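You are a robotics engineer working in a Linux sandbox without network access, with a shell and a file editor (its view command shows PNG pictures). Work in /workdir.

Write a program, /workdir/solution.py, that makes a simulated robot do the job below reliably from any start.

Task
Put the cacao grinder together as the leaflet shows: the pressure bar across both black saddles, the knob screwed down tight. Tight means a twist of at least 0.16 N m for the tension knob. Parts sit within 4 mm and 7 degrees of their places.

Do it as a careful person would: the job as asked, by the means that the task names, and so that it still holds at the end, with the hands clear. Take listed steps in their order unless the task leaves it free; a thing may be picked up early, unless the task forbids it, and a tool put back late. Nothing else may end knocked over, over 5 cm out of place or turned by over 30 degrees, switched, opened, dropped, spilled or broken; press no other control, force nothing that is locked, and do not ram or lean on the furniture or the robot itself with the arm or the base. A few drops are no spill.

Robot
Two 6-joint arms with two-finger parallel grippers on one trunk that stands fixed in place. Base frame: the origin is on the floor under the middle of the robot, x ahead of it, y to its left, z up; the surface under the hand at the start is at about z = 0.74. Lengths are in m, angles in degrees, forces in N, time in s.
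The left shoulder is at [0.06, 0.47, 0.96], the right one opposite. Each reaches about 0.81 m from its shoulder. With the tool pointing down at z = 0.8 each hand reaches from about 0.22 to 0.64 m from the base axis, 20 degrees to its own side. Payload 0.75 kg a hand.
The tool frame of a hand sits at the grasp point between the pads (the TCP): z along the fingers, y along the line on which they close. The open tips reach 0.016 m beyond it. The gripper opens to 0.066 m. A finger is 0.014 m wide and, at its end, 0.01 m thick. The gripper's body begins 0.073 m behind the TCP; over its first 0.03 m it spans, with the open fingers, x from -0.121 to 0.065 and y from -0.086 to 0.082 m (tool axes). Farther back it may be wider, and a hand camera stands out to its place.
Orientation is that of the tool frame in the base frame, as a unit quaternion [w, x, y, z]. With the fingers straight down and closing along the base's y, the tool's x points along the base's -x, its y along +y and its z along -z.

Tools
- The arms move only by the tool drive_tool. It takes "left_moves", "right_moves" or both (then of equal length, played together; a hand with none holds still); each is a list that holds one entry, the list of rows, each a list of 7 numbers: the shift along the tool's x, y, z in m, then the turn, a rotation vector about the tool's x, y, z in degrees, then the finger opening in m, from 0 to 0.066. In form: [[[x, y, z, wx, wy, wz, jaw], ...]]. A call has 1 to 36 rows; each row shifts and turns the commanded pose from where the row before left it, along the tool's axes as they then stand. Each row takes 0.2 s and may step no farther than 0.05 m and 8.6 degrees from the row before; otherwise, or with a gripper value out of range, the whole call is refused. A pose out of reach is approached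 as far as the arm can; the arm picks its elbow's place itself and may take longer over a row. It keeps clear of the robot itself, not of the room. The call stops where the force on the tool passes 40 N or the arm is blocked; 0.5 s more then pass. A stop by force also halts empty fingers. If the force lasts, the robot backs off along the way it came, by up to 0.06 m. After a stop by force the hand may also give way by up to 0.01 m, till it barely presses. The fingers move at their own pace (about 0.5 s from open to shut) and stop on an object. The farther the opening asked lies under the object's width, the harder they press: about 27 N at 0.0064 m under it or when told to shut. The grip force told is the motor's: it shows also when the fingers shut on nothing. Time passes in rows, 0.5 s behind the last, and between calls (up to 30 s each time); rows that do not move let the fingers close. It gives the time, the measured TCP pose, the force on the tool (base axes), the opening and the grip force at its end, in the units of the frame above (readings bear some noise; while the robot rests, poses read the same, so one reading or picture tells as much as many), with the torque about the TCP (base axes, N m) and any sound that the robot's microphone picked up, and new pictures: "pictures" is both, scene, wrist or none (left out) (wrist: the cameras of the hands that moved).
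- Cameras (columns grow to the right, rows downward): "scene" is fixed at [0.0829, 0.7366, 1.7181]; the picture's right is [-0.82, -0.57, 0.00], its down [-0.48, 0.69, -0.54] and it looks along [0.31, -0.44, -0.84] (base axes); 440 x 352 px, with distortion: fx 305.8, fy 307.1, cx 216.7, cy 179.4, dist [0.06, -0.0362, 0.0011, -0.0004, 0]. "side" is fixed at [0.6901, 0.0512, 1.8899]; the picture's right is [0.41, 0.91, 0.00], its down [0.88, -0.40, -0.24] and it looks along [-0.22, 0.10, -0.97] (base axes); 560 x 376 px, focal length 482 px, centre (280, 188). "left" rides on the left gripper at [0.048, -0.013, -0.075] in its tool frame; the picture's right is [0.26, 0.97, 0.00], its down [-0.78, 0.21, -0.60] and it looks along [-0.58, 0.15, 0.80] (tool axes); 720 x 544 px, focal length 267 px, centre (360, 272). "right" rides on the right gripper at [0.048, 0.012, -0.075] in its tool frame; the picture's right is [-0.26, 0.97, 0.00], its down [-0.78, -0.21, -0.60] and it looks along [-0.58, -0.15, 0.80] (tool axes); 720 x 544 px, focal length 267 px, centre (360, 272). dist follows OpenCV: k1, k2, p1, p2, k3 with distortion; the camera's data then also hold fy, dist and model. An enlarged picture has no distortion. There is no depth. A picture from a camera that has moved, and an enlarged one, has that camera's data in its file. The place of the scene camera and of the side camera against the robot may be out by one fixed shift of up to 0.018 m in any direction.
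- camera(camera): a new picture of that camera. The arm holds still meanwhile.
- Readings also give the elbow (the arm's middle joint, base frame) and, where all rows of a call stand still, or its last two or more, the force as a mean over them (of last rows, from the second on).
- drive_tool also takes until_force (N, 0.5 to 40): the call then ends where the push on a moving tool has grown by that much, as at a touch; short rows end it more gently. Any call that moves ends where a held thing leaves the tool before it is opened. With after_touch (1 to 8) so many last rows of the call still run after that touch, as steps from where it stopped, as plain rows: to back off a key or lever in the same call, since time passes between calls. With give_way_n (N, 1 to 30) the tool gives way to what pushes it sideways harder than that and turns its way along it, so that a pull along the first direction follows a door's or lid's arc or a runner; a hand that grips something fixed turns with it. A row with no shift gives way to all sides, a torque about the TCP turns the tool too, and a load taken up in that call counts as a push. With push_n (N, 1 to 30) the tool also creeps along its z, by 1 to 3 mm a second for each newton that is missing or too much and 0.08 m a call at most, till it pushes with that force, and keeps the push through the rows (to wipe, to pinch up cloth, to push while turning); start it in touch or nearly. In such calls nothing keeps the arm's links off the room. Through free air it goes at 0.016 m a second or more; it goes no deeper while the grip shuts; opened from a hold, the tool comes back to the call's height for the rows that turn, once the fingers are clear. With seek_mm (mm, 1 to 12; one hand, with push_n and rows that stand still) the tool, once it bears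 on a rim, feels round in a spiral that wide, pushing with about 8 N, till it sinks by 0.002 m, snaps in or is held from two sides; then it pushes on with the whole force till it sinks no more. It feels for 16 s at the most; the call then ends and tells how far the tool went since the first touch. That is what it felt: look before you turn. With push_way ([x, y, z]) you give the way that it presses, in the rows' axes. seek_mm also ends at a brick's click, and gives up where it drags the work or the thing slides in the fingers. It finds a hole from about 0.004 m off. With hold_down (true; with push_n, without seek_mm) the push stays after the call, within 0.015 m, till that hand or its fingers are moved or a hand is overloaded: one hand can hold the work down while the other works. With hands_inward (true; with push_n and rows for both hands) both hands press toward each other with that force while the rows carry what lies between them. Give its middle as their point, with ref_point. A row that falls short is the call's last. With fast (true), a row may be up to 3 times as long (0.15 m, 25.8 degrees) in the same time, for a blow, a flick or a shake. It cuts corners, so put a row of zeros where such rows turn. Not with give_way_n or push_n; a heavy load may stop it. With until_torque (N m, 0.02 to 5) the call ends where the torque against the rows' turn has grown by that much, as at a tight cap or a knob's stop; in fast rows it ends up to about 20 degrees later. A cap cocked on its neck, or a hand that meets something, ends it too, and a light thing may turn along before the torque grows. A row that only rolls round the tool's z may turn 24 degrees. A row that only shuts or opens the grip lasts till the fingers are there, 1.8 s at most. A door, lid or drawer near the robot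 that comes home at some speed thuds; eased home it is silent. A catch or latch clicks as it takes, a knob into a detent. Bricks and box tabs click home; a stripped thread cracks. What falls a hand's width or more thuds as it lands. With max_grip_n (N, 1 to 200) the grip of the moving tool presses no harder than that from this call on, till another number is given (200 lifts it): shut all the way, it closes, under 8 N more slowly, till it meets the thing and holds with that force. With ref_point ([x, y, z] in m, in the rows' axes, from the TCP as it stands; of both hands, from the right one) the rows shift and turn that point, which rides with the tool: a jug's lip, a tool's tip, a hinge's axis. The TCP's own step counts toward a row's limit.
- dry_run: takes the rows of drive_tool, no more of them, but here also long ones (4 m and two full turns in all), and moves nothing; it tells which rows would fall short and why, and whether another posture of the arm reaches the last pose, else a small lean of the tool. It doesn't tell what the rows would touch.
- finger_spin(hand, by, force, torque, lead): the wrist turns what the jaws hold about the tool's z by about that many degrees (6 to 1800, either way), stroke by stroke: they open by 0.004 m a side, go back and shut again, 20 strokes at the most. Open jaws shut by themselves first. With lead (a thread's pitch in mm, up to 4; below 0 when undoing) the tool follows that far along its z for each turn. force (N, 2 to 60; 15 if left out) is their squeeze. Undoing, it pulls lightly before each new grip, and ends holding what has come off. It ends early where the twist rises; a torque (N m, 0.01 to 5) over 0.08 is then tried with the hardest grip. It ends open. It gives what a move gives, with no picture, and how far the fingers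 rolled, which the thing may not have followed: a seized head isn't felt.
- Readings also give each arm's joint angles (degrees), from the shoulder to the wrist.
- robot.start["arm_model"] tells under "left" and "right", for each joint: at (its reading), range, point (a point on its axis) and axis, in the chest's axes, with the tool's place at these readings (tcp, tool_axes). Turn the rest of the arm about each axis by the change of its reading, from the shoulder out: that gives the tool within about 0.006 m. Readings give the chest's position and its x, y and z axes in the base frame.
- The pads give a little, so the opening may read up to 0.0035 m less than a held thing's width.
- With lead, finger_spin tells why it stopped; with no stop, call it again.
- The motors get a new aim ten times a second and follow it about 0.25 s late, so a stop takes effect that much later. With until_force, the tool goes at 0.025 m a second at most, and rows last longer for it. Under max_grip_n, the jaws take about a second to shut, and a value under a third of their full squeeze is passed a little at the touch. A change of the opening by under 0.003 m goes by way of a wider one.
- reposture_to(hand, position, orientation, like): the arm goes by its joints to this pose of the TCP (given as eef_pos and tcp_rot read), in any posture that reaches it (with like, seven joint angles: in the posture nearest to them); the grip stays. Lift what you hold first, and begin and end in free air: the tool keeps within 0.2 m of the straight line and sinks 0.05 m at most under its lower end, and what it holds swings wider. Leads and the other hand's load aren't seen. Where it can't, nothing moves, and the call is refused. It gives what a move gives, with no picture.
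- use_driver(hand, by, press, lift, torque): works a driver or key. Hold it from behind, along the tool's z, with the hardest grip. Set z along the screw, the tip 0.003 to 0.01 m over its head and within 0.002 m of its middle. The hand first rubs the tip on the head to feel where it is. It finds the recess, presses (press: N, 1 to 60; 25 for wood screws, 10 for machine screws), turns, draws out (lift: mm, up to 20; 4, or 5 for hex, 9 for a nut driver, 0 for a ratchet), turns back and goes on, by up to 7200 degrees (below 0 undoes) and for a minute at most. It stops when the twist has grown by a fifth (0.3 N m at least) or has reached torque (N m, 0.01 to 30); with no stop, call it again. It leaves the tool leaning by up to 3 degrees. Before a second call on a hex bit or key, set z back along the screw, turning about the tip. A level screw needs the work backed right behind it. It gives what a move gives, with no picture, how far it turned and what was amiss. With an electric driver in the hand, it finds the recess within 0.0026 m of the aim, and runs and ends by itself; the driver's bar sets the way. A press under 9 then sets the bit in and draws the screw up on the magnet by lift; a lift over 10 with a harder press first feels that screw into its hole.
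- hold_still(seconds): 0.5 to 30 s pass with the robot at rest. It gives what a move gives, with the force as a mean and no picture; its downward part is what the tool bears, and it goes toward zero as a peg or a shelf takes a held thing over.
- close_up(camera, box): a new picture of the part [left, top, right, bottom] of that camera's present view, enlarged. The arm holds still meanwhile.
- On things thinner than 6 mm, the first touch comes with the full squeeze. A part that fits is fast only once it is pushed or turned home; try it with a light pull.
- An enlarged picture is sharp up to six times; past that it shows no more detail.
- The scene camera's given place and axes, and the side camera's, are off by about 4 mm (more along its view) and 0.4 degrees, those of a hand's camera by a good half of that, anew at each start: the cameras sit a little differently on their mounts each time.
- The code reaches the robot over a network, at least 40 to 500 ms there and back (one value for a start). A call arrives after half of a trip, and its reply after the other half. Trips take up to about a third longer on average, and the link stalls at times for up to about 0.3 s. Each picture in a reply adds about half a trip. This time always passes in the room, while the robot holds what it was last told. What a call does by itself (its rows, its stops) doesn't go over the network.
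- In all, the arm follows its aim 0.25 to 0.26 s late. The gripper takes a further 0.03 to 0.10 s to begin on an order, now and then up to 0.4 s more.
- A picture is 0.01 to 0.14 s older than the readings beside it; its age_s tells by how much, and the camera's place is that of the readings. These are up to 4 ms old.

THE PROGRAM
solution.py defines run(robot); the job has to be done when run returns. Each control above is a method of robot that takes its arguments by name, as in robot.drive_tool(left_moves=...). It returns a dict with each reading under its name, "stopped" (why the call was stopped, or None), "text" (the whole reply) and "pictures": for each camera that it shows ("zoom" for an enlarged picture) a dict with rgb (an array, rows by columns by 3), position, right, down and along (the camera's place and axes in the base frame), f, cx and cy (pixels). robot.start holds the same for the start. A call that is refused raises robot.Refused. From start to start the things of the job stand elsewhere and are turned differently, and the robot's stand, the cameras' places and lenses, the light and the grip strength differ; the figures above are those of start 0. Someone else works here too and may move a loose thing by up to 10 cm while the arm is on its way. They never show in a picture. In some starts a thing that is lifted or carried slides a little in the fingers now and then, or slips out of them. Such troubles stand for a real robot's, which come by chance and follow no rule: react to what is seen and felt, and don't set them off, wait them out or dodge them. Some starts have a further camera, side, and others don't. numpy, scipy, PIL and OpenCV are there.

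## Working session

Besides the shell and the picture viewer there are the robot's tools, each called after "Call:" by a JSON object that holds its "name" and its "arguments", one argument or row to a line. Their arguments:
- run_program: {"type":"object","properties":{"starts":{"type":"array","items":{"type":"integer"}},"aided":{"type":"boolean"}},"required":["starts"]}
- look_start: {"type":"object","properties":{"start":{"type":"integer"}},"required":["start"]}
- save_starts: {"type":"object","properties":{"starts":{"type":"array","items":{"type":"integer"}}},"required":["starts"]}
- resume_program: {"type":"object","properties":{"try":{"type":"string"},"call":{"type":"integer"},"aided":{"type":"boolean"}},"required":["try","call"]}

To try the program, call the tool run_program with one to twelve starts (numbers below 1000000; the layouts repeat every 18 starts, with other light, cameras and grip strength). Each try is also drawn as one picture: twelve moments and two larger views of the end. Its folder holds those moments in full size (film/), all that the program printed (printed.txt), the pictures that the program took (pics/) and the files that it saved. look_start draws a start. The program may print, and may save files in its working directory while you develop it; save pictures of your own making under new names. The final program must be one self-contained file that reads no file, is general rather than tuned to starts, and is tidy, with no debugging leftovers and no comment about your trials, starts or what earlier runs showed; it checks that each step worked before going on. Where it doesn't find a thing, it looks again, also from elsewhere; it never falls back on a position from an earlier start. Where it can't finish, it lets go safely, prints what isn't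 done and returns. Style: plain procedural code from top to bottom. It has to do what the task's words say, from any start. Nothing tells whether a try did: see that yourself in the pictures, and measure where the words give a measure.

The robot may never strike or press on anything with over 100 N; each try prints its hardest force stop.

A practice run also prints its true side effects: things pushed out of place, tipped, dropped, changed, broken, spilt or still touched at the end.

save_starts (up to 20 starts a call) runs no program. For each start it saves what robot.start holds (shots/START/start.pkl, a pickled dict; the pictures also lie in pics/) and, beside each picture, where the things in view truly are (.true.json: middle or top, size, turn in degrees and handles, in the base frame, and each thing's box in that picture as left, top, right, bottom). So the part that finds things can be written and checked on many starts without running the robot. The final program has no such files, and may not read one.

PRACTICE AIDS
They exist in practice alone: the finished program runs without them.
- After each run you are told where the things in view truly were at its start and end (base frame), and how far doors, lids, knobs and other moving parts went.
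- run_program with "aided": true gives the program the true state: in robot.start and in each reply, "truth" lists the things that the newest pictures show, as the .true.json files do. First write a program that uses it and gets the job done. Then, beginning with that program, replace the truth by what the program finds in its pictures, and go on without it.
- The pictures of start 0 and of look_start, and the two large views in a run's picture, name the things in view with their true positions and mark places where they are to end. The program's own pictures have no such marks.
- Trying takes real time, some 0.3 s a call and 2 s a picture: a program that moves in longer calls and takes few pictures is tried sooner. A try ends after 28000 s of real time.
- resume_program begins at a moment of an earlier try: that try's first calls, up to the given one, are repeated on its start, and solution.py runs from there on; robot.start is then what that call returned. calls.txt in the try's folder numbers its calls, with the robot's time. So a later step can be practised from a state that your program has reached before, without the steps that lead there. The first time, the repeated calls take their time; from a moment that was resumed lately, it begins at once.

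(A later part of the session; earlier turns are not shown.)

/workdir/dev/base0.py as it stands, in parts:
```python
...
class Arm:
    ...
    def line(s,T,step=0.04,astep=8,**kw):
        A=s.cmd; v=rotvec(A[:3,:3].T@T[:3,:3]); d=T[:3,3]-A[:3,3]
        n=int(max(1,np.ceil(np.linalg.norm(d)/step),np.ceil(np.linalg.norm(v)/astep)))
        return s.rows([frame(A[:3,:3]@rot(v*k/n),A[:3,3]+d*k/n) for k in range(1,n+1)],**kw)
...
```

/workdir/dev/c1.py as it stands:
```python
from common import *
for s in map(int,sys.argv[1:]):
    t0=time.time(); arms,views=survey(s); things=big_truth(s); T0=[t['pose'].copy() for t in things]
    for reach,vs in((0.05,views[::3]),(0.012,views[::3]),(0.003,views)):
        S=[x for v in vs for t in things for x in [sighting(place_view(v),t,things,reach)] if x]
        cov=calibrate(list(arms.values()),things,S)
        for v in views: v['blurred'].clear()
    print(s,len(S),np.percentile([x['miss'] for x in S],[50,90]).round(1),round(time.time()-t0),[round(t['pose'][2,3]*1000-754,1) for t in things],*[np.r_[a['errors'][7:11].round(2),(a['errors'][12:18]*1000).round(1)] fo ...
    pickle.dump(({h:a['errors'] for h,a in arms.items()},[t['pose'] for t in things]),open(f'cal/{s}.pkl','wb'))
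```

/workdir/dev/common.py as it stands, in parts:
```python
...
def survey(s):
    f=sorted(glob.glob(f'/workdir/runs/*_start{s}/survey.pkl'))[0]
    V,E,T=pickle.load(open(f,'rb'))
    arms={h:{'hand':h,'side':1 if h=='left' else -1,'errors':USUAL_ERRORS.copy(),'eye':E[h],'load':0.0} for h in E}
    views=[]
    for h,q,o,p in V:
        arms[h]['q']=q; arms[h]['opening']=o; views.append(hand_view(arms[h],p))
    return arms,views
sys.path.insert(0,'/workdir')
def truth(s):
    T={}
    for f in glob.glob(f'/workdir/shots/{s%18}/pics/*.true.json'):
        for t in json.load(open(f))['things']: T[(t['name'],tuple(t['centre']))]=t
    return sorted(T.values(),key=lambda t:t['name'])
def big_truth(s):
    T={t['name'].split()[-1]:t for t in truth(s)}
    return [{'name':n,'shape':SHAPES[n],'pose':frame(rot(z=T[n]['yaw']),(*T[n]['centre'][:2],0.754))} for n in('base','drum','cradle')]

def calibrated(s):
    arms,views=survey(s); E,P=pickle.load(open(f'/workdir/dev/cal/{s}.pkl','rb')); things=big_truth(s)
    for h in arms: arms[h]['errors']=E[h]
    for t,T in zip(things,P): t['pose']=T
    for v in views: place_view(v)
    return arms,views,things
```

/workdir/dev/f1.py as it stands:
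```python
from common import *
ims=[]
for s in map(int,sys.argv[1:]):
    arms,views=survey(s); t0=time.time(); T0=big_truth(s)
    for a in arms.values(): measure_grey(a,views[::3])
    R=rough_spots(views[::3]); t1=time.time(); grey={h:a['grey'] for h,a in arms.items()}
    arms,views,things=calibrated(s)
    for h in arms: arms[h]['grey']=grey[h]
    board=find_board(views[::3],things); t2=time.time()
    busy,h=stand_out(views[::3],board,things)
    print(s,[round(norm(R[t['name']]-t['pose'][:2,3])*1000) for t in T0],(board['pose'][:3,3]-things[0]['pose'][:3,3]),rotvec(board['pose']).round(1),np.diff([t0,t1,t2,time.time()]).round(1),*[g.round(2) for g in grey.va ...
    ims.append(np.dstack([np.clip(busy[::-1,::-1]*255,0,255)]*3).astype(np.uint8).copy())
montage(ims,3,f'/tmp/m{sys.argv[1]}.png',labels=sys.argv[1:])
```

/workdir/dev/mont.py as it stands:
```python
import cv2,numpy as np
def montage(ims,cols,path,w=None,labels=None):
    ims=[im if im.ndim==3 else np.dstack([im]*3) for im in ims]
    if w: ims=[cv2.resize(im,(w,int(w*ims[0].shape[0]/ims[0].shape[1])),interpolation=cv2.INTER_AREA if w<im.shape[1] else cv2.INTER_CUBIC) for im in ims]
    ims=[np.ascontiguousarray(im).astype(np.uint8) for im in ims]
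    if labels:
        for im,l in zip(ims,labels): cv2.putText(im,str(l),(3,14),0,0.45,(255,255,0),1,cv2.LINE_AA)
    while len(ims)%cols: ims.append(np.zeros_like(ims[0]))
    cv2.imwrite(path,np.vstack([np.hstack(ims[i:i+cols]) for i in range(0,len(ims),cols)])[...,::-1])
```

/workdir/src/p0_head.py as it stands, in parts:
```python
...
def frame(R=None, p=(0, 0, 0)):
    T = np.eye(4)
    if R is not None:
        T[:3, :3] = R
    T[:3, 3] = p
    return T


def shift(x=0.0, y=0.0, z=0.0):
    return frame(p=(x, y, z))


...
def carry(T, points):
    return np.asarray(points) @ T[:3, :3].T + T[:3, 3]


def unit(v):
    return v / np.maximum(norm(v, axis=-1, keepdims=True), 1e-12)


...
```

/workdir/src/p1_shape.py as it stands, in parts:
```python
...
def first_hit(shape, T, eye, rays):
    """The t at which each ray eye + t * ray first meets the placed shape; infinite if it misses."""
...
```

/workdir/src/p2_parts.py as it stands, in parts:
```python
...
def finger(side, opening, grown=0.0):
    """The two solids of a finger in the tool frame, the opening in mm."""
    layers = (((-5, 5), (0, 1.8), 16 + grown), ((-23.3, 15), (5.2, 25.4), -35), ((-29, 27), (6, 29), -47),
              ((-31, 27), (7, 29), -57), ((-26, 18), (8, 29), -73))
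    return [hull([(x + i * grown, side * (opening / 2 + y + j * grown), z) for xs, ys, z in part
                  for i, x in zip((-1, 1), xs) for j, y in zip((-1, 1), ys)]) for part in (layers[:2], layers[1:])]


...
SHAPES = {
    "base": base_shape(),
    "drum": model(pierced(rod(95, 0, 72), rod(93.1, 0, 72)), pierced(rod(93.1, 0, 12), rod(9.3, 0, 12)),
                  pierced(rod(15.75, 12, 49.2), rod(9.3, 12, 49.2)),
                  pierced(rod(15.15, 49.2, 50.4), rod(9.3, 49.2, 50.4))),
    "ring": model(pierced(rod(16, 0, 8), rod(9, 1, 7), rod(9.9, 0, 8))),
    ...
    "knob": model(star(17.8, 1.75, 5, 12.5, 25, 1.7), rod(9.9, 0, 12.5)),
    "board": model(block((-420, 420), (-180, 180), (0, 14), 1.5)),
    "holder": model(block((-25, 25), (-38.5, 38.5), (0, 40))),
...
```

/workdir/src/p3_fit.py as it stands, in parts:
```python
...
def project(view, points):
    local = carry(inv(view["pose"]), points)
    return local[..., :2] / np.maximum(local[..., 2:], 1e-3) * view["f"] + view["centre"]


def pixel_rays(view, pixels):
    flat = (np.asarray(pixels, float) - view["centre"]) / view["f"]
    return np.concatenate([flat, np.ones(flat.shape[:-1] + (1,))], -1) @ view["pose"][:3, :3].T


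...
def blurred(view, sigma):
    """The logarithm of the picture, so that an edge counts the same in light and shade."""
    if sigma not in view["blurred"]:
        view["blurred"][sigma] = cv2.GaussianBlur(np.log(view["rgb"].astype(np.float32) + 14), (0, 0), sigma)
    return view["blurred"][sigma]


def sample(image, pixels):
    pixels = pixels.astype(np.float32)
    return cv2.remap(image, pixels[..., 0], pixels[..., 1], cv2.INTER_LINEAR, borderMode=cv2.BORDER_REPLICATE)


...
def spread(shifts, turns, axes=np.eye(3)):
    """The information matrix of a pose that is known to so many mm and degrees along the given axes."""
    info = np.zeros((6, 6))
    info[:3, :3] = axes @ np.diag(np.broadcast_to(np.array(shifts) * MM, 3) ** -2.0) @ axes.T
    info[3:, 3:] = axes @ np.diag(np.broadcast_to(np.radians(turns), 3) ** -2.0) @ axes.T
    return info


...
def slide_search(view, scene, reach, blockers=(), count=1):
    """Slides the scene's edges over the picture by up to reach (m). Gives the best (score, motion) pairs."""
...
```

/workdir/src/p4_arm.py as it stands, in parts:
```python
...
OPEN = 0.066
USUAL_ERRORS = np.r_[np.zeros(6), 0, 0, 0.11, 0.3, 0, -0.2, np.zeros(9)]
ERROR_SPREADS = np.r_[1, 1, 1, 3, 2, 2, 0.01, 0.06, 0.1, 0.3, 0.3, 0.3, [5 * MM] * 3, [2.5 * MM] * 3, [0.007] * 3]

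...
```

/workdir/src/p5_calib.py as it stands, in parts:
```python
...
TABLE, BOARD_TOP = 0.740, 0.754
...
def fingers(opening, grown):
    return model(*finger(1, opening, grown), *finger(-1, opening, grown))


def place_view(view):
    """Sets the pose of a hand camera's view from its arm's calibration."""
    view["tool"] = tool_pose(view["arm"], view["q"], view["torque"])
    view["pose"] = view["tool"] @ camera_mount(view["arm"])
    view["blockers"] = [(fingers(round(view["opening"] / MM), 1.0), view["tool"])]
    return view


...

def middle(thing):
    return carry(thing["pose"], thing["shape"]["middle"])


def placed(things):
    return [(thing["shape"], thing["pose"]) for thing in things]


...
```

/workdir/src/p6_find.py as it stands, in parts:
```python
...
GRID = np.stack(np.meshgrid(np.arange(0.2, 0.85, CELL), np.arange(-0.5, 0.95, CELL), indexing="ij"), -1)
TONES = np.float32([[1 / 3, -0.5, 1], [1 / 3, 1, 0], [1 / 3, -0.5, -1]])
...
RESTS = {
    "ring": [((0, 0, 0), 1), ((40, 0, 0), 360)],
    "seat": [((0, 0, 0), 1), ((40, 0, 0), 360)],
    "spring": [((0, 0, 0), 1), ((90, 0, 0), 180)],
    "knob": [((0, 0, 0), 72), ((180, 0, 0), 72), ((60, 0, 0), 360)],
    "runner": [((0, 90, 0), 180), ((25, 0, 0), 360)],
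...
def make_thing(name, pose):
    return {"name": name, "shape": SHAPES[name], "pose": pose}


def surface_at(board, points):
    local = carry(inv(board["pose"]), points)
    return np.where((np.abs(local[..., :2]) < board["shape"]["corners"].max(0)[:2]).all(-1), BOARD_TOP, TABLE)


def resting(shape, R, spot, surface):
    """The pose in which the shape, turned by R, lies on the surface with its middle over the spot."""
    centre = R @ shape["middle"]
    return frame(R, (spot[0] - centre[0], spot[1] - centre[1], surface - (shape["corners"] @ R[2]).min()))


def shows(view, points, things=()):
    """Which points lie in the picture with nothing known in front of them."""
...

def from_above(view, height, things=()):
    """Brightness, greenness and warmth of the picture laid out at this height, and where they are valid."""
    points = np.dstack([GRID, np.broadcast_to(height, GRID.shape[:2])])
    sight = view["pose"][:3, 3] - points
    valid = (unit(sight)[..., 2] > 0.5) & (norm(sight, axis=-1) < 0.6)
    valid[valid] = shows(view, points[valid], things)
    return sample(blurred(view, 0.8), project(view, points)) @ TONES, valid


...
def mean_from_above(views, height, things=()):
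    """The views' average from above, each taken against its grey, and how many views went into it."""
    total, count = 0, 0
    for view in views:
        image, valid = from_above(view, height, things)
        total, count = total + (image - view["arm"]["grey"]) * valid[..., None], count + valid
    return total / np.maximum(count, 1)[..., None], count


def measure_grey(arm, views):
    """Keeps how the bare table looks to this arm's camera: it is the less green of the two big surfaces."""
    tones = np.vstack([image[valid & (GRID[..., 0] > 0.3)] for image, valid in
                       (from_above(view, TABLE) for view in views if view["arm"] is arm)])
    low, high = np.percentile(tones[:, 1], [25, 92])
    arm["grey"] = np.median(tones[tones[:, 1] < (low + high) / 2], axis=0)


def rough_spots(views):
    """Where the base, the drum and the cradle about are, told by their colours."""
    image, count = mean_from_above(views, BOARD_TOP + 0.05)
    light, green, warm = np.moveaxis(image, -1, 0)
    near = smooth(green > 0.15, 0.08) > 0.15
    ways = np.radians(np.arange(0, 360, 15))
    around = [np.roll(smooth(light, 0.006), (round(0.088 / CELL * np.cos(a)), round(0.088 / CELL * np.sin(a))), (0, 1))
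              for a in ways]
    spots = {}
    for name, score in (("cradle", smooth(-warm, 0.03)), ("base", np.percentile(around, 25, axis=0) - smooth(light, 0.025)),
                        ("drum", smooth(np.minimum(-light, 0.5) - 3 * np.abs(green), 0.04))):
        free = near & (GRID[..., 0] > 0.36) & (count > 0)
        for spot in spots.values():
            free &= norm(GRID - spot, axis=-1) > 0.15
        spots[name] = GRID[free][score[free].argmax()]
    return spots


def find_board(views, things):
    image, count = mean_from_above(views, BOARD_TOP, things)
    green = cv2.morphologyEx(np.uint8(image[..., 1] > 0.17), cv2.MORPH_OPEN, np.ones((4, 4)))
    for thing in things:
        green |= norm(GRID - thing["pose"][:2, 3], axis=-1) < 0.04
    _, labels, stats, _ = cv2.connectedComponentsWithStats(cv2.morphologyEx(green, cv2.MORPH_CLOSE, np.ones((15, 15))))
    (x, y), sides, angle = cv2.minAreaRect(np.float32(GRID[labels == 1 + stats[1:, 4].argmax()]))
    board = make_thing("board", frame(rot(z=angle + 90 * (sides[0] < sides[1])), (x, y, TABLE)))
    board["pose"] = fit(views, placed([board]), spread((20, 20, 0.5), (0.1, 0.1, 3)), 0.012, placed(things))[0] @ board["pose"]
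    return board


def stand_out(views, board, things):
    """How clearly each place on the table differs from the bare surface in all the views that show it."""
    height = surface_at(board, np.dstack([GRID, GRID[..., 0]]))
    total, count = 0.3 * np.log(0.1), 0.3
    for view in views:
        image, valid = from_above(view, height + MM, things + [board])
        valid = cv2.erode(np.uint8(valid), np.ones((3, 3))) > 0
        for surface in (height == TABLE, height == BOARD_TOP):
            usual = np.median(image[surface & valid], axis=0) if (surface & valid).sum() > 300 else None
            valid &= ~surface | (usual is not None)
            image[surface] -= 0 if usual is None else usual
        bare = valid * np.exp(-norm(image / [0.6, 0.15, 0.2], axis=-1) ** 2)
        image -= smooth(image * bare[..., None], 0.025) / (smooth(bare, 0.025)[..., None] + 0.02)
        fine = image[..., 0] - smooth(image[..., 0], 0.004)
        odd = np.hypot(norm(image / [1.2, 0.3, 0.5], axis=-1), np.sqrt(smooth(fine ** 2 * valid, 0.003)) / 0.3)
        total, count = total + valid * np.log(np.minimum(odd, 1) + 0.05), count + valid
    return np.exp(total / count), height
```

View /tmp/m.png

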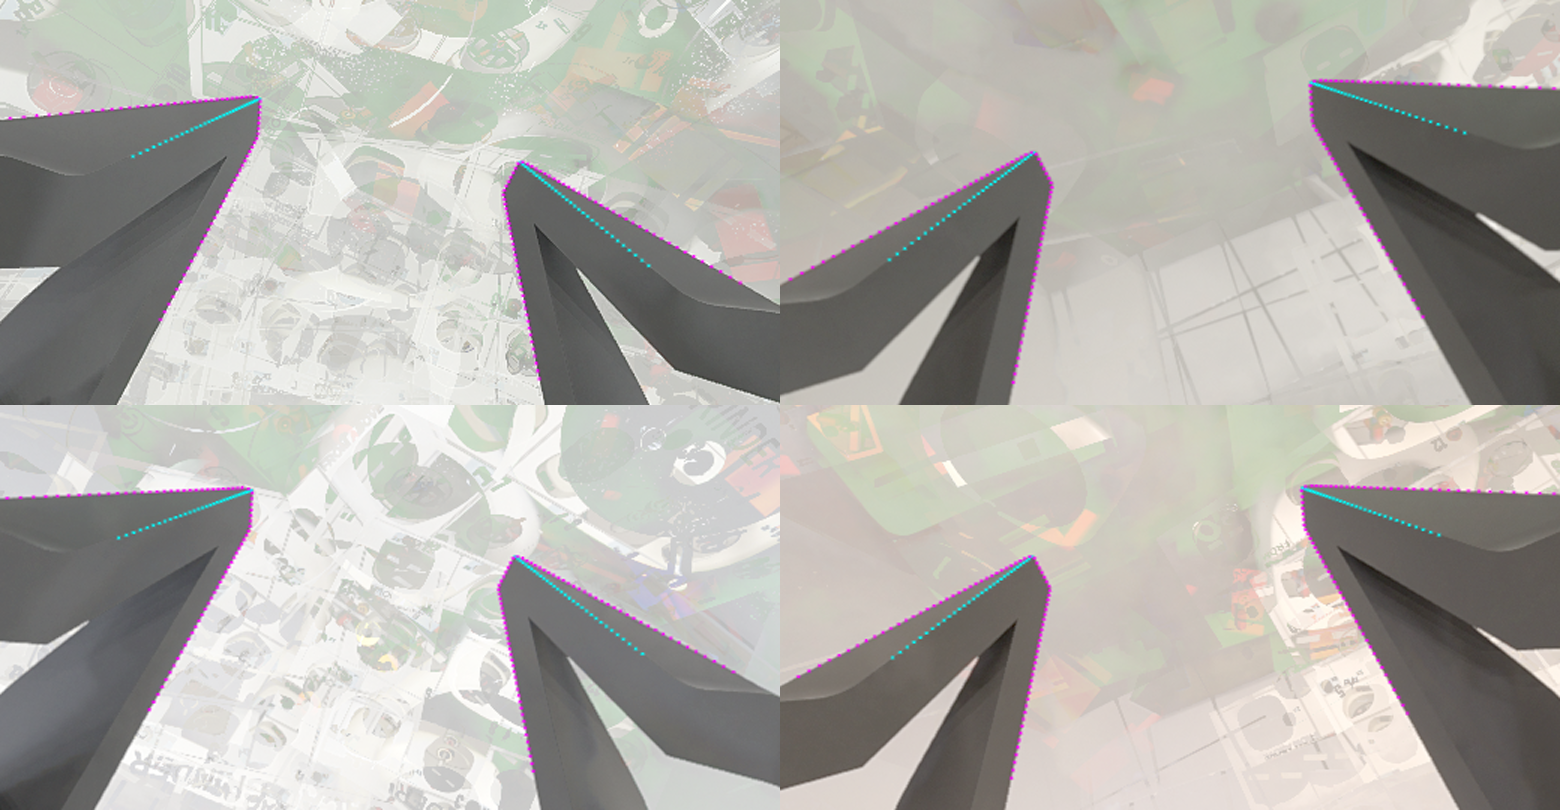

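```bash
cd /workdir; python3 - <<'EOF'
s=open('src/p2_parts.py').read()
s=s.replace('''    layers = (((-5, 5), (0, 1.8), 16 + grown), ((-23.3, 15), (5.2, 25.4), -35), ((-29, 27), (6, 29), -47),
              ((-31, 27), (7, 29), -57), ((-26, 18), (8, 29), -73))''','''    layers = (((-1.6, 8.4), (0, 1.8), 16.4 + grown), ((-19.9, 18.4), (5.2, 25.4), -34.6), ((-26, 30), (6, 29), -47),
              ((-28, 30), (7, 29), -57), ((-23, 21), (8, 29), -73))''')
open('src/p2_parts.py','w').write(s)
s=open('src/p4_arm.py').read()
s=s.replace("[2.5 * MM] * 3, [0.007] * 3]","[0.4 * MM] * 3, [0.006] * 3]")
s=s.replace("USUAL_ERRORS = np.r_[np.zeros(6), 0, 0, 0.11, 0.3, 0, -0.2, np.zeros(9)]","USUAL_ERRORS = np.r_[np.zeros(6), 0, -0.01, 0.1, 0.3, 0, -0.2, np.zeros(9)]")
open('src/p4_arm.py','w').write(s)
s=open('src/p5_calib.py').read()
s=s.replace('''def middle(thing):''','''def find_fingers(arm, views):
    """Corrects the camera's place in the hand by where the dark fingers stand in these pictures of one zoom."""
    shape = fingers(round(views[0]["opening"] / MM, 1), 0.0)
    tips = {**shape, "edges": shape["edges"][shape["edges"][:, 2] > -0.03]}
    bright = {**views[0], "rgb": np.sort([view["rgb"] for view in views], axis=0)[-2], "pose": arm["eye"],
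              "blockers": [], "blurred": {}}
    start = slide_search(bright, [(tips, np.eye(4))], 6 * MM)[0][1]
    motion, share, _ = fit([bright], [(tips, np.eye(4))], spread(4, 0.1), 3 * MM, start=start, pivot=np.zeros(3))
    if share > 0.5:
        arm["eye"] = shift(*-motion[:3, 3]) @ arm["eye"]


def middle(thing):''')
open('src/p5_calib.py','w').write(s)
s=open('src/p6_find.py').read()
s=s.replace('''    """Brightness, greenness and warmth of the picture laid out at this height, and where they are valid."""''','''    """The picture's tones laid out at this height, and where they are valid."""''')
s=s.replace('''    return sample(blurred(view, 0.8), project(view, points)) @ TONES, valid''','''    return tones(view, project(view, points)), cv2.erode(np.uint8(valid), np.ones((3, 3))) > 0''')
s=s.replace('''def from_above(''','''def tones(view, pixels):
    """Brightness, greenness and warmth at these pixels; the table has (0, 0, 0) and the board a greenness of 1."""
    return (sample(blurred(view, 0.8), pixels) @ TONES - view["arm"]["grey"]) / view["arm"]["vivid"]


def from_above(''')
s=s.replace('''(image - view["arm"]["grey"]) * valid''','''image * valid''').replace("The views' average from above, each taken against its grey, and","The views' average tones from above, and")
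a=s.index('def measure_grey'); b=s.index('def rough_spots')
s=s[:a]+'''def balance_colours(arm, views):
    """Keeps how the two big surfaces, the grey table and the green board, look to this arm's camera."""
    arm["grey"], arm["vivid"] = 0, 1
    seen = np.vstack([image[valid & (GRID[..., 0] > 0.3)] for image, valid in (from_above(view, TABLE) for view in views)])
    green = seen[:, 1] > np.mean(np.percentile(seen[:, 1], [25, 92]))
    arm["grey"] = np.median(seen[~green], axis=0)
    arm["vivid"] = np.r_[1, [np.median(seen[green, 1]) - arm["grey"][1]] * 2]


'''+s[b:]
s=s.replace("green > 0.15, 0.08) > 0.15","green > 0.5, 0.08) > 0.15").replace("- 3 * np.abs(green), 0.04","- 0.5 * np.abs(green), 0.04").replace("image[..., 1] > 0.17","image[..., 1] > 0.5")
s=s.replace("        valid = cv2.erode(np.uint8(valid), np.ones((3, 3))) > 0\n        for surface","        for surface")
s=s.replace("image / [0.6, 0.15, 0.2]","image / [0.6, 0.4, 0.6]").replace("image / [1.2, 0.3, 0.5]","image / [1.2, 1.2, 2.5]")
open('src/p6_find.py','w').write(s)
s=open('dev/common.py').read()
s=s.replace('''    return arms,views
sys''','''    for a in arms.values():
        own=[v for v in views[::3] if v['arm'] is a]; find_fingers(a,own)
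        for v in views: place_view(v)
        balance_colours(a,own)
    return arms,views
sys''')
open('dev/common.py','w').write(s)
s=open('dev/f1.py').read()
s=s.replace("    for a in arms.values(): measure_grey(a,views[::3])\n","").replace("    for h in arms: arms[h]['grey']=grey[h]\n","").replace("*[g.round(2) for g in grey.values()]","[round(a['vivid'][1],2) for a in arms.values()]")
open('dev/f1.py','w').write(s)
EOF
cd dev; (python3 c1.py 0 1 2 3 4 5 6 7 8 > /tmp/a0.txt; python3 f1.py 0 1 2 3 4 5 6 7 8 > /tmp/a.txt) & (python3 c1.py 9 10 11 12 13 14 15 16 17 > /tmp/b0.txt; python3 f1.py 9 10 11 12 13 14 15 16 17 > /tmp/b.txt); wait; cat /tmp/a0.txt /tmp/a.txt /tmp/b.txt| sed 's/np.float..//g; s/  */ /g'
```

```text
0 63 [2.5 6.2] 7 [(1.0), (-0.8), (-0.2)] [-0.02 0.05 0.11 -0.02 -0.1 -3.1 -1.5 -0. -0.2 0.1 ] [ 0.06 0.14 0.32 -0.03 0.1 3.1 3.2 -0.1 -0.1 -0.2 ]
1 64 [3.8 8.1] 6 [(0.8), (-1.0), (0.2)] [-0.01 0.11 0.61 0.78 -1.2 2.7 2.1 -0.2 -0.5 -0.4 ] [-0.06 0.17 -0.23 0.82 1.2 -2.7 1. 0. 0.3 0. ]
2 75 [3.2 5.8] 6 [(1.1), (-1.0), (-0.1)] [-0.04 0.04 0.08 -0.24 -1.4 -0.4 2.3 -0.3 -0.1 0.3 ] [ 0.03 0.09 -0.03 -0.07 1.4 0.4 2.9 0.5 0. 0.2 ]
3 80 [2.7 5.2] 6 [(1.0), (-0.6), (-0.4)] [ 0. 0.09 0.11 0.07 0.3 -0.9 0.4 -0.3 -0.2 0. ] [-0.05 0.08 0.45 -0.08 -0.3 0.9 0.5 -0. 0.2 0.1 ]
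4 81 [3. 5.4] 7 [(1.0), (0.5), (-1.5)] [-0.03 0. 0.23 -0.1 3.1 3. 1.5 -0.3 0. 0. ] [-0. 0.05 0.35 -0.61 -3.1 -3. -1.2 0.1 -0.4 -0.1 ]
5 80 [3.1 7.5] 7 [(1.0), (-1.2), (0.2)] [-0.03 0.1 0.3 -0.06 -0.8 2.6 3.3 -0.4 -0.1 -0.1 ] [-0.1 0.13 0.23 0.32 0.8 -2.6 -0.4 0.1 -0.1 -0.2 ]
6 73 [3. 5.6] 6 [(0.9), (-0.4), (-0.5)] [-0.02 0.05 0.22 -0.25 0.7 0.4 2.3 0. -0.2 0.1 ] [-0.02 0.14 0.31 0.39 -0.7 -0.4 -3.1 -0.1 -0. -0.2 ]
7 70 [2.9 4.9] 6 [(0.7), (-0.8), (0.1)] [-0. 0.04 0.39 -0.24 1.2 0.2 6.8 -0. -0.2 -0.1 ] [-0.02 0.09 0.33 0.07 -1.2 -0.2 1.6 -0.1 0.1 0.1 ]
8 77 [2.7 4.4] 6 [(1.1), (-0.5), (-0.5)] [-0.02 0.05 0.25 0.16 1. 1.7 -0.5 0. -0.1 0.1 ] [-0.01 0.09 -0.09 0.08 -1. -1.7 -1.4 0.4 -0.3 -0.1 ]
0 [20, 26, 18] [-0.056 0.006 -0.015] [ 0.1 0.2 89.6] [0.6 1.7 1. ] [(0.14), (0.15)]
1 [20, 40, 18] [-0.036 0.005 -0.015] [-0.1 0.2 87.9] [0.5 1.5 1. ] [(0.14), (0.14)]
2 [10, 21, 24] [-0.041 0. -0.014] [-0. 0.2 89.9] [0.5 1.5 1. ] [(0.14), (0.15)]
3 [24, 22, 34] [-0.041 0.002 -0.015] [-0. 0.1 89.2] [0.5 1.6 1.1] [(0.14), (0.14)]
4 [32, 34, 6] [-0.041 0.001 -0.015] [ 0.2 -0.3 89.8] [0.5 1.5 1. ] [(0.14), (0.15)]
5 [13, 19, 23] [-0.041 0.001 -0.015] [-0.3 0. 90.1] [0.5 1.5 1. ] [(0.14), (0.14)]
6 [11, 42, 14] [-0.041 -0.001 -0.015] [-0. -0.2 91.4] [0.5 1.7 1. ] [(0.14), (0.14)]
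7 [5, 45, 24] [-0.108 0.011 -0.013] [ 0.1 0.1 91.4] [0.5 1.6 1. ] [(0.14), (0.15)]
8 [13, 25, 8] [-0.04 0.001 -0.015] [ 0.1 -0.2 88.3] [0.5 1.5 1. ] [(0.14), (0.15)]
9 [15, 41, 1] [-0.041 0. -0.015] [-0.3 -0.1 90.1] [0.5 2. 1. ] [(0.14), (0.14)]
10 [5, 36, 5] [-0.035 -0.001 -0.014] [ 0.1 0.1 90.2] [0.5 1.6 1. ] [(0.14), (0.14)]
11 [9, 19, 19] [-0.041 0. -0.015] [-0.1 0.1 90.7] [0.5 1.7 1. ] [(0.14), (0.14)]
12 [13, 30, 10] [-0.041 0. -0.015] [-0. -0.1 88.7] [0.5 1.6 1. ] [(0.14), (0.14)]
13 [20, 27, 8] [-0.041 0. -0.014] [-0.1 0.1 89.7] [0.5 1.5 1. ] [(0.14), (0.15)]
14 [13, 32, 31] [-0.042 0.001 -0.015] [ 0. -0.2 88.4] [0.5 1.6 1. ] [(0.14), (0.15)]
15 [18, 59, 11] [-0.041 0.001 -0.014] [ 0. -0.3 89.9] [0.5 1.6 1.1] [(0.14), (0.15)]
16 [21, 45, 9] [-0.041 -0. -0.015] [ 0. -0.2 89.9] [0.5 1.7 1. ] [(0.14), (0.14)]
17 [6, 35, 5] [-0.041 0. -0.015] [-0.1 -0. 90.2] [0.5 1.6 1.1] [(0.14), (0.14)]
```

View /tmp/m9.png

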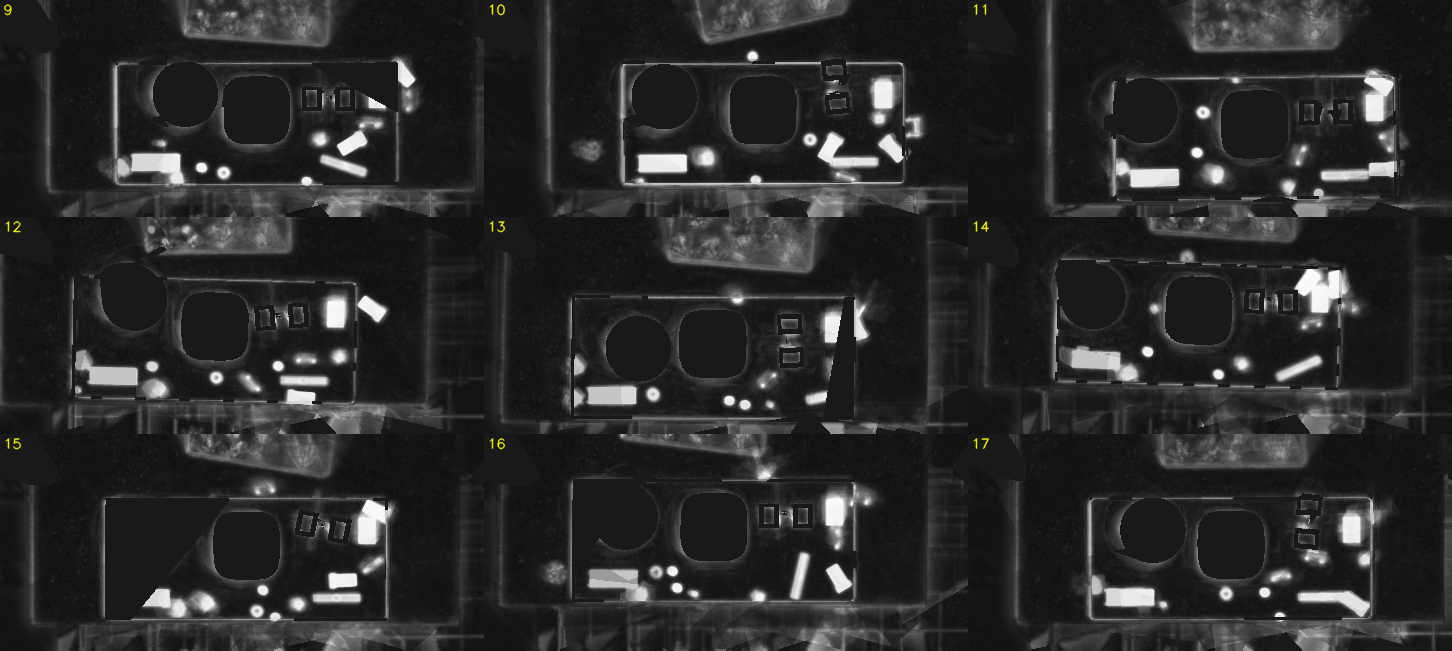

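```bash
cd /workdir; python3 - <<'EOF'
s=open('src/p2_parts.py').read()
s=s.replace("(-180, 180), (0, 14), 1.5)","(-180, 180), (-14, 0), 1.5)")
open('src/p2_parts.py','w').write(s)
s=open('src/p6_find.py').read()
s=s.replace("(x, y, TABLE)))","(x, y, BOARD_TOP)))").replace("spread((20, 20, 0.5), (0.1, 0.1, 3))","spread((20, 20, 0.01), (0.001, 0.001, 3))")
s=s.replace("from_above(view, height + MM, things + [board])","from_above(view, height + 2 * MM, things + [board])")
s+='''

def clear_views(views, point, radius, things, count):
    """The sharpest views, from different places, in which the surroundings of the point are not hidden."""
    around = point + radius * np.array([(0, 0, 0), (1, 0, 0), (-1, 0, 0), (0, 1, 0), (0, -1, 0), (0, 0, 0.7)])
    worth = []
    for view in views:
        sight = view["pose"][:3, 3] - point
        sharpness = min(view["f"] / norm(sight), 5000) ** 0.5
        worth.append(shows(view, around, things).mean() ** 2 * sharpness * np.clip(unit(sight)[2] + 0.2, 0, 1))
    chosen = []
    for i in np.argsort(worth)[::-1]:
        if worth[i] > 0.3 * max(worth) and all(gap(views[i]["pose"], other["pose"])[0] > 0.02 for other in chosen):
            chosen.append(views[i])
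    return chosen[:count]


def look_of(thing, views, others):
    """The middle tones of what the views show where the thing should be, and the spread of their brightness."""
    found = [np.zeros((1, 3))]
    for view in views:
        outline, eye = project(view, carry(thing["pose"], thing["shape"]["corners"])), view["pose"][:3, 3]
        pixels = np.stack(np.meshgrid(*np.linspace(outline.min(0), outline.max(0), 24).T), -1).reshape(-1, 2)
        rays = pixel_rays(view, pixels)
        depth = first_hit(thing["shape"], thing["pose"], eye, rays)
        on = np.flatnonzero(depth < 9)
        on = on[shows(view, eye + rays[on] * depth[on, None], others)]
        found.append(tones(view, pixels[None])[0, on])
    found = np.vstack(found)
    return np.r_[np.median(found, axis=0), np.median(np.abs(found[:, 0] - np.median(found[:, 0])))]


def lying_prior(shape):
    """What is known of a pose from its lying on the table, where it may lean on something."""
    return spread((10, 10, 4), (6, 6, 20))


def identify(name, spot, reach, views, board, others):
    """The pose in which a thing of this kind near the spot best fits the views, and its share of edges found."""
    shape, blockers, guesses = SHAPES[name], placed(others), []
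    views = clear_views(views, spot + UP * 0.01, 0.6 * shape["reach"], others, 3)
    if not views:
        return 0.0, None
    eye = views[0]["pose"][:3, 3]
    for tilt, period in RESTS[name]:
        for yaw in np.arange(0, period, 15 if shape["reach"] < 0.05 else 10):
            R = rot(z=yaw) @ rot(*tilt)
            T = resting(shape, R, spot, spot[2])
            for score, slide in slide_search(views[0], [(shape, T)], reach, blockers, 2):
                sight = carry(slide @ T, shape["middle"]) - eye
                for surface in (BOARD_TOP, TABLE):
                    height = carry(T, shape["middle"])[2] + surface - spot[2]
                    at = eye + sight * (height - eye[2]) / sight[2]
                    if surface in surface_at(board, at + 0.012 * np.array([(1, 1, 0), (-1, -1, 0), (1, -1, 0), (-1, 1, 0)])):
                        guesses.append((score, resting(shape, R, at, surface)))
    guesses = [(score + sum(found[0] for view in views[1:] for found in slide_search(view, [(shape, T)], 4 * MM, blockers)), T)
               for score, T in sorted(guesses, key=lambda guess: -guess[0])[:16]]
    results = [(0.0, None)]
    for _, T in sorted(guesses, key=lambda guess: -guess[0])[:4]:
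        motion, share, _ = fit(views, [(shape, T)], lying_prior(shape), 6 * MM, blockers, most=150)
        results.append((share, motion @ T))
    return max(results, key=lambda result: result[0])
'''
open('src/p6_find.py','w').write(s)
s=open('dev/c1.py').read()
s=s.replace("        S=[x","        if reach==0.003: things.append(find_board([place_view(v) for v in views[::3]],things))\n        S=[x")
open('dev/c1.py','w').write(s)
s=open('dev/common.py').read()
s=s.replace("things=big_truth(s)\n    for h in arms","things=big_truth(s)+[make_thing('board',None)]\n    for h in arms")
s+='''
def small_truth(s,things):
    T0=big_truth(s); A=np.array([t['pose'][:2,3] for t in T0]); B=np.array([t['pose'][:2,3] for t in things[:3]])
    a,b=A-A.mean(0),B-B.mean(0); th=np.degrees(np.arctan2((a[:,0]*b[:,1]-a[:,1]*b[:,0]).sum(),(a*b).sum())); R=rot(z=th)
    M=frame(R,np.r_[B.mean(0),0]-R@np.r_[A.mean(0),0])
    return [(t['name'].split()[-1],carry(M,t['centre']),t) for t in truth(s) if t['name'].split()[-1] in('ring','seat','spring','knob','runner','saddle','scraper','bar','holder','rest')]
'''
open('dev/common.py','w').write(s)
EOF
cd dev; cat > f5.py <<'EOF'
from common import *
out=[]
for s in map(int,sys.argv[1:]):
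    arms,views,things=calibrated(s); board=things.pop(); t0=time.time(); line=[]
    for n,c,t in small_truth(s,things):
        spot=np.r_[c[:2]+[0.006,-0.005],surface_at(board,c)]
        sh,T=identify(n,spot,0.02,views,board,things)
        if T is None: print(s,n,'none'); continue
        th=make_thing(n,T); vs=clear_views(views,middle(th),0.6*th['shape']['reach'],things,3); e=(middle(th)-c)*1000
        tilt=np.degrees(np.arccos(T[2,2])) if n!='runner' else 0
        out.append((s,n,sh,e,tilt,t['tilt'],look_of(th,vs,things),len(vs),T))
        if norm(e)>4 or sh<0.6: line.append(f"{n} {sh:.2f} {e.round(0)} t{tilt:.0f}/{t['tilt']} v{len(vs)}")
    print(s,round(time.time()-t0),'; '.join(line))
pickle.dump(out,open(f'/tmp/id{sys.argv[1]}.pkl','wb'))
EOF
(python3 c1.py 0 1 2 3 4 5 6 7 8 > /tmp/a0.txt; python3 f5.py 0 1 2 3 4 5 6 7 8 > /tmp/a.txt) & (python3 c1.py 9 10 11 12 13 14 15 16 17 > /tmp/b0.txt; python3 f5.py 9 10 11 12 13 14 15 16 17 > /tmp/b.txt); wait; cat /tmp/a0.txt /tmp/a.txt /tmp/b.txt| sed 's/np.float..//g; s/  */ /g'
```

```text
0 103 [2.6 5.3] 8 [(1.2), (-0.7), (0.1), (-0.5)] [-0.03 0.06 0.12 0.01 -0.1 -1.9 -0.5 -0.1 -0.3 0.1 ] [ 0.05 0.12 0.32 -0.24 0.1 1.9 2.7 -0.3 -0.1 -0.1 ]
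1 86 [3.5 7.3] 8 [(1.2), (-0.9), (0.2), (-0.5)] [-0. 0.12 0.72 0.88 -1.5 2.6 3. -0.2 -0.4 -0.4 ] [-0.06 0.16 -0.11 0.66 1.5 -2.6 0.4 -0.1 0.2 0.1 ]
2 115 [2.9 5.5] 8 [(1.2), (-0.9), (-0.0), (-0.4)] [-0.02 0.05 0.11 -0.18 -1.3 -1. 1.1 -0.5 0.1 0.3 ] [ 0.02 0.08 0.02 -0.01 1.3 1. 1.8 0.6 -0.1 0. ]
3 119 [2.2 5. ] 8 [(1.2), (-0.4), (-0.3), (-0.5)] [-0. 0.07 0.17 0.08 0.4 -0.4 1.4 -0.3 -0.2 0.1 ] [-0.08 0.08 0.39 0.02 -0.4 0.4 1.3 0. 0.2 0.1 ]
4 120 [2.6 4.9] 8 [(1.2), (0.6), (-1.4), (-0.4)] [-0.01 -0.01 0.31 -0.03 3.7 3. 1. -0.3 -0.2 -0.1 ] [-0.02 0.04 0.26 -0.65 -3.7 -3. -1.4 0.1 -0.5 -0.2 ]
5 113 [2.8 6. ] 11 [(1.3), (-1.2), (0.2), (-0.3)] [-0.01 0.08 0.35 0.02 -0.3 2.4 4.1 -0.4 -0.2 -0.1 ] [-0.1 0.13 0.29 0.4 0.3 -2.4 0.2 0.3 0.1 -0.1 ]
6 112 [2.8 5.4] 8 [(1.1), (-0.4), (-0.4), (-0.3)] [-0.03 0.02 0.17 -0.23 0.3 0.4 2.4 -0.1 -0.3 0.1 ] [-0.02 0.13 0.07 0.24 -0.3 -0.4 -1.6 0.1 -0. -0. ]
7 108 [2.6 4.9] 8 [(0.7), (-1.1), (0.4), (-0.0)] [ 0.04 0.09 0.43 -0.25 1.5 -1.1 4.9 0. -0.1 -0.3 ] [ 0.01 0.06 0.3 -0.17 -1.5 1.1 2.2 -0. 0.1 0. ]
8 116 [2.2 4.4] 8 [(1.3), (-0.4), (-0.2), (-0.6)] [-0.02 0.01 0.31 0.15 0.8 1.6 -0.6 -0.1 -0.3 0.1 ] [ 0.03 0.08 0.06 0.02 -0.8 -1.6 -0.9 0.3 -0.3 -0.2 ]
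0 6 scraper 0.52 [ 0. -1. -2.] t86/85 v3; bar 0.42 [1. 1. 2.] t1/0 v3; saddle 0.51 [-1. -0. -9.] t9/18 v3; saddle 0.51 [-1. 0. 1.] t2/0 v3; holder 0.37 [-11. -3. 7.] t3/0 v3; seat 0.59 [-0. 2. -3.] t2/0 v3; runner 0.54 [ 2. -0. -0.] t0/0 v3; runner 0.45 [ 4. 2. -2.] t0/0 v2
1 4 scraper 0.47 [-2. -2. -5.] t86/90 v3; scraper 0.60 [-3. -3. -2.] t1/0 v3; bar 0.49 [-3. -0. -2.] t6/0 v3; spring 0.44 [ -3. 5. -14.] t3/0 v3; saddle 0.44 [-6. -0. 2.] t0/0 v3; saddle 0.51 [-1. 0. -2.] t1/0 v3; seat 0.53 [-1. 2. -1.] t2/0 v3; seat 0.59 [-1. 2. 2.] t2/0 v3; runner 0.43 [-2. -1. -1.] t0/4 v3; runner 0.40 [12. 5. -1.] t0/8 v3; knob 0.42 [-1. -1. -0.] t4/0 v3; ring 0.39 [-4. 0. -4.] t34/0 v3
2 4 spring 0.60 [-0. -2. -1.] t2/0 v3; saddle 0.51 [-2. 1. 6.] t6/18 v3; saddle 0.36 [-0. -3. 8.] t6/18 v3; holder 0.44 [-1. -0. 2.] t2/0 v3; seat 0.50 [0. 0. 2.] t1/0 v3; seat 0.45 [ 3. -2. 1.] t0/0 v3; runner 0.42 [-1. -1. -0.] t0/0 v3; runner 0.41 [-2. 1. 1.] t0/0 v3; ring 0.47 [-0. 1. 2.] t2/0 v3
3 spring none
3 4 scraper 0.47 [ 3. -1. -5.] t79/85 v3; scraper 0.43 [-3. -4. -0.] t2/0 v3; bar 0.46 [-1. 2. -1.] t3/0 v3; saddle 0.52 [ 1. -2. -3.] t1/0 v3; seat 0.54 [-1. 0. -1.] t1/0 v3; runner 0.43 [ 1. 4. -4.] t0/8 v2; runner 0.45 [-7. 6. -2.] t0/13 v3; ring 0.53 [-1. -2. 1.] t1/0 v3
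4 4 scraper 0.58 [-2. 1. -3.] t84/85 v3; bar 0.60 [-1. -1. -2.] t1/0 v3; spring 0.52 [-1. -1. 2.] t1/0 v3; holder 0.52 [ 1. -3. -7.] t1/0 v3; seat 0.58 [-1. -1. 0.] t3/0 v3; seat 0.60 [-1. -0. -2.] t1/0 v3; runner 0.40 [-0. 1. -3.] t0/0 v2; runner 0.38 [ 3. 1. -1.] t0/0 v1; knob 0.45 [ 0. -1. 0.] t2/0 v3; ring 0.44 [-0. 1. 3.] t1/0 v3
5 4 scraper 0.38 [-2. -1. 2.] t91/97 v3; scraper 0.60 [-0. -0. 2.] t86/85 v3; bar 0.41 [-5. -0. -3.] t10/0 v3; spring 0.52 [ 4. -2. 1.] t5/0 v3; saddle 0.42 [ 1. -2. -1.] t4/0 v3; saddle 0.63 [ 2. -0. 4.] t2/0 v3; seat 0.41 [-4. 2. 2.] t2/0 v3; runner 0.42 [ 1. 2. -1.] t0/112 v2; runner 0.47 [-1. 1. 1.] t0/8 v3; knob 0.47 [ 3. -1. 3.] t9/0 v3; ring 0.54 [-1. -0. -3.] t0/0 v3
6 4 scraper 0.49 [-2. -3. -3.] t85/85 v3; scraper 0.58 [-2. 1. -4.] t86/85 v3; bar 0.70 [-0. 2. -5.] t13/0 v3; spring 0.55 [-1. -1. -1.] t5/0 v3; saddle 0.50 [-2. -2. -4.] t3/0 v3; seat 0.65 [-5. 1. 4.] t2/0 v3; runner 0.48 [ 0. 1. -0.] t0/8 v2; runner 0.45 [ 1. 0. -0.] t0/8 v3; ring 0.58 [-1. -1. -2.] t2/0 v3
7 5 scraper 0.31 [-1. -1. 1.] t85/81 v3; scraper 0.54 [-2. 0. 2.] t87/85 v3; bar 0.42 [ 2. -0. 0.] t11/0 v3; spring 0.59 [-3. 1. -0.] t2/0 v3; saddle 0.42 [-0. 5. -4.] t2/0 v3; holder 0.52 [-1. -3. -1.] t1/0 v3; runner 0.43 [-1. 3. -3.] t0/105 v3; runner 0.52 [-1. 1. -1.] t0/0 v3; ring 0.71 [-3. -1. 4.] t3/0 v3
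8 5 bar 0.61 [ 2. 1. -6.] t13/0 v3; seat 0.60 [-0. -0. 2.] t2/0 v3; runner 0.45 [ 0. -1. -1.] t0/2 v3; runner 0.53 [-1. -1. 2.] t0/8 v2; knob 0.57 [0. 1. 2.] t4/0 v3
9 5 scraper 0.70 [-2. 1. 4.] t87/85 v3; scraper 0.38 [ 4. 1. -6.] t86/73 v3; saddle 0.53 [-0. 1. 1.] t3/0 v3; seat 0.63 [-1. 2. -4.] t5/0 v3; runner 0.50 [ 0. 0. -0.] t0/4 v3; runner 0.48 [0. 0. 1.] t0/4 v3
10 5 scraper 0.61 [-1. -2. -3.] t86/85 v3; bar 0.56 [-1. -2. -1.] t5/0 v3; spring 0.60 [ 0. 0. -1.] t0/0 v3; rest 0.48 [1. 0. 2.] t0/0 v3; saddle 0.70 [ 0. -3. -5.] t90/90 v3; seat 0.43 [-0. 5. -8.] t43/0 v3; runner 0.40 [ 1. 2. -1.] t0/0 v3; runner 0.46 [ 1. 2. -2.] t0/172 v3; ring 0.60 [-0. 2. -2.] t2/0 v3
11 4 scraper 0.55 [ 1. -0. 0.] t86/85 v3; spring 0.57 [-1. 1. -2.] t4/0 v3; saddle 0.75 [ 1. 2. -5.] t1/0 v3; seat 0.58 [-1. -1. 1.] t1/0 v3; runner 0.41 [-1. 0. 0.] t0/22 v3; runner 0.45 [-0. 1. -2.] t0/4 v3; ring 0.55 [-1. 1. 2.] t1/0 v3
12 4 scraper 0.56 [-3. 4. -6.] t84/85 v3; scraper 0.48 [-1. -2. 1.] t89/85 v3; bar 0.46 [-1. 4. -7.] t8/0 v3; spring 0.60 [-2. -1. -1.] t4/0 v2; saddle 0.44 [-1. -2. 2.] t1/0 v3; saddle 0.56 [-0. -2. -2.] t2/0 v3; holder 0.44 [ 1. -1. -6.] t2/0 v3; seat 0.45 [-1. -2. -0.] t1/0 v3; runner 0.50 [-1. -2. -0.] t0/0 v3; runner 0.54 [-1. -1. 2.] t0/0 v2; ring 0.60 [-1. -1. -2.] t0/0 v3
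13 4 scraper 0.41 [-1. -2. 1.] t93/94 v3; scraper 0.52 [ 0. -2. 5.] t2/0 v3; spring 0.51 [0. 0. 0.] t3/0 v3; saddle 0.54 [-0. -1. -1.] t1/0 v3; seat 0.55 [ 1. -0. 2.] t2/0 v3; seat 0.43 [ 2. -1. 2.] t3/0 v3; runner 0.48 [-0. -1. -1.] t0/3 v2; runner 0.49 [ 2. 0. -3.] t0/8 v3; ring 0.48 [-0. -1. 2.] t0/0 v3
14 4 scraper 0.56 [-3. -3. 3.] t85/85 v3; scraper 0.53 [-1. -2. -2.] t85/85 v3; bar 0.59 [ 1. 1. -2.] t1/0 v3; spring 0.53 [-2. 1. -1.] t4/0 v3; saddle 0.56 [-3. -4. -3.] t1/0 v3; saddle 0.35 [ 1. -4. -10.] t2/18 v3; seat 0.48 [-0. 0. 0.] t3/0 v3; seat 0.55 [-1. -3. -3.] t1/0 v3; runner 0.49 [-1. 0. -3.] t0/2 v2; runner 0.36 [0. 1. 2.] t0/0 v3; knob 0.41 [ 0. -3. -0.] t6/0 v3; ring 0.53 [-4. -0. 5.] t33/0 v3
15 5 scraper 0.48 [ 1. 0. -1.] t86/85 v3; scraper 0.48 [-3. 0. -3.] t92/85 v3; bar 0.58 [-0. 1. -5.] t6/0 v3; saddle 0.76 [-2. 0. -4.] t2/0 v3; seat 0.38 [-3. 3. -3.] t3/0 v3; seat 0.46 [-1. -2. 1.] t2/0 v3; runner 0.43 [-1. -0. -2.] t0/0 v3; runner 0.47 [-1. 0. 0.] t0/0 v3; knob 0.58 [-0. 3. -5.] t3/0 v3; ring 0.37 [-1. -2. -1.] t3/0 v3
16 4 bar 0.58 [ 0. 1. -5.] t1/0 v3; saddle 0.48 [ 2. -1. -3.] t6/18 v3; seat 0.60 [-0. 0. 2.] t2/0 v3; runner 0.48 [-0. -2. -0.] t0/0 v3
17 4 scraper 0.47 [-0. 1. 1.] t0/0 v3; scraper 0.57 [-0. -3. -5.] t92/94 v3; bar 0.62 [ 0. -2. -4.] t11/0 v3; saddle 0.79 [ 1. 3. -5.] t1/0 v3; holder 0.51 [-1. -0. 1.] t1/0 v3; seat 0.55 [-2. 3. -7.] t0/0 v3; seat 0.62 [ 1. 4. -7.] t3/0 v3; runner 0.39 [ 0. 8. -4.] t0/0 v3; runner 0.40 [-2. 1. -3.] t0/2 v3; knob 0.65 [ 2. -1. -5.] t2/0 v3; ring 0.44 [-0. 0. 0.] t7/0 v3
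```

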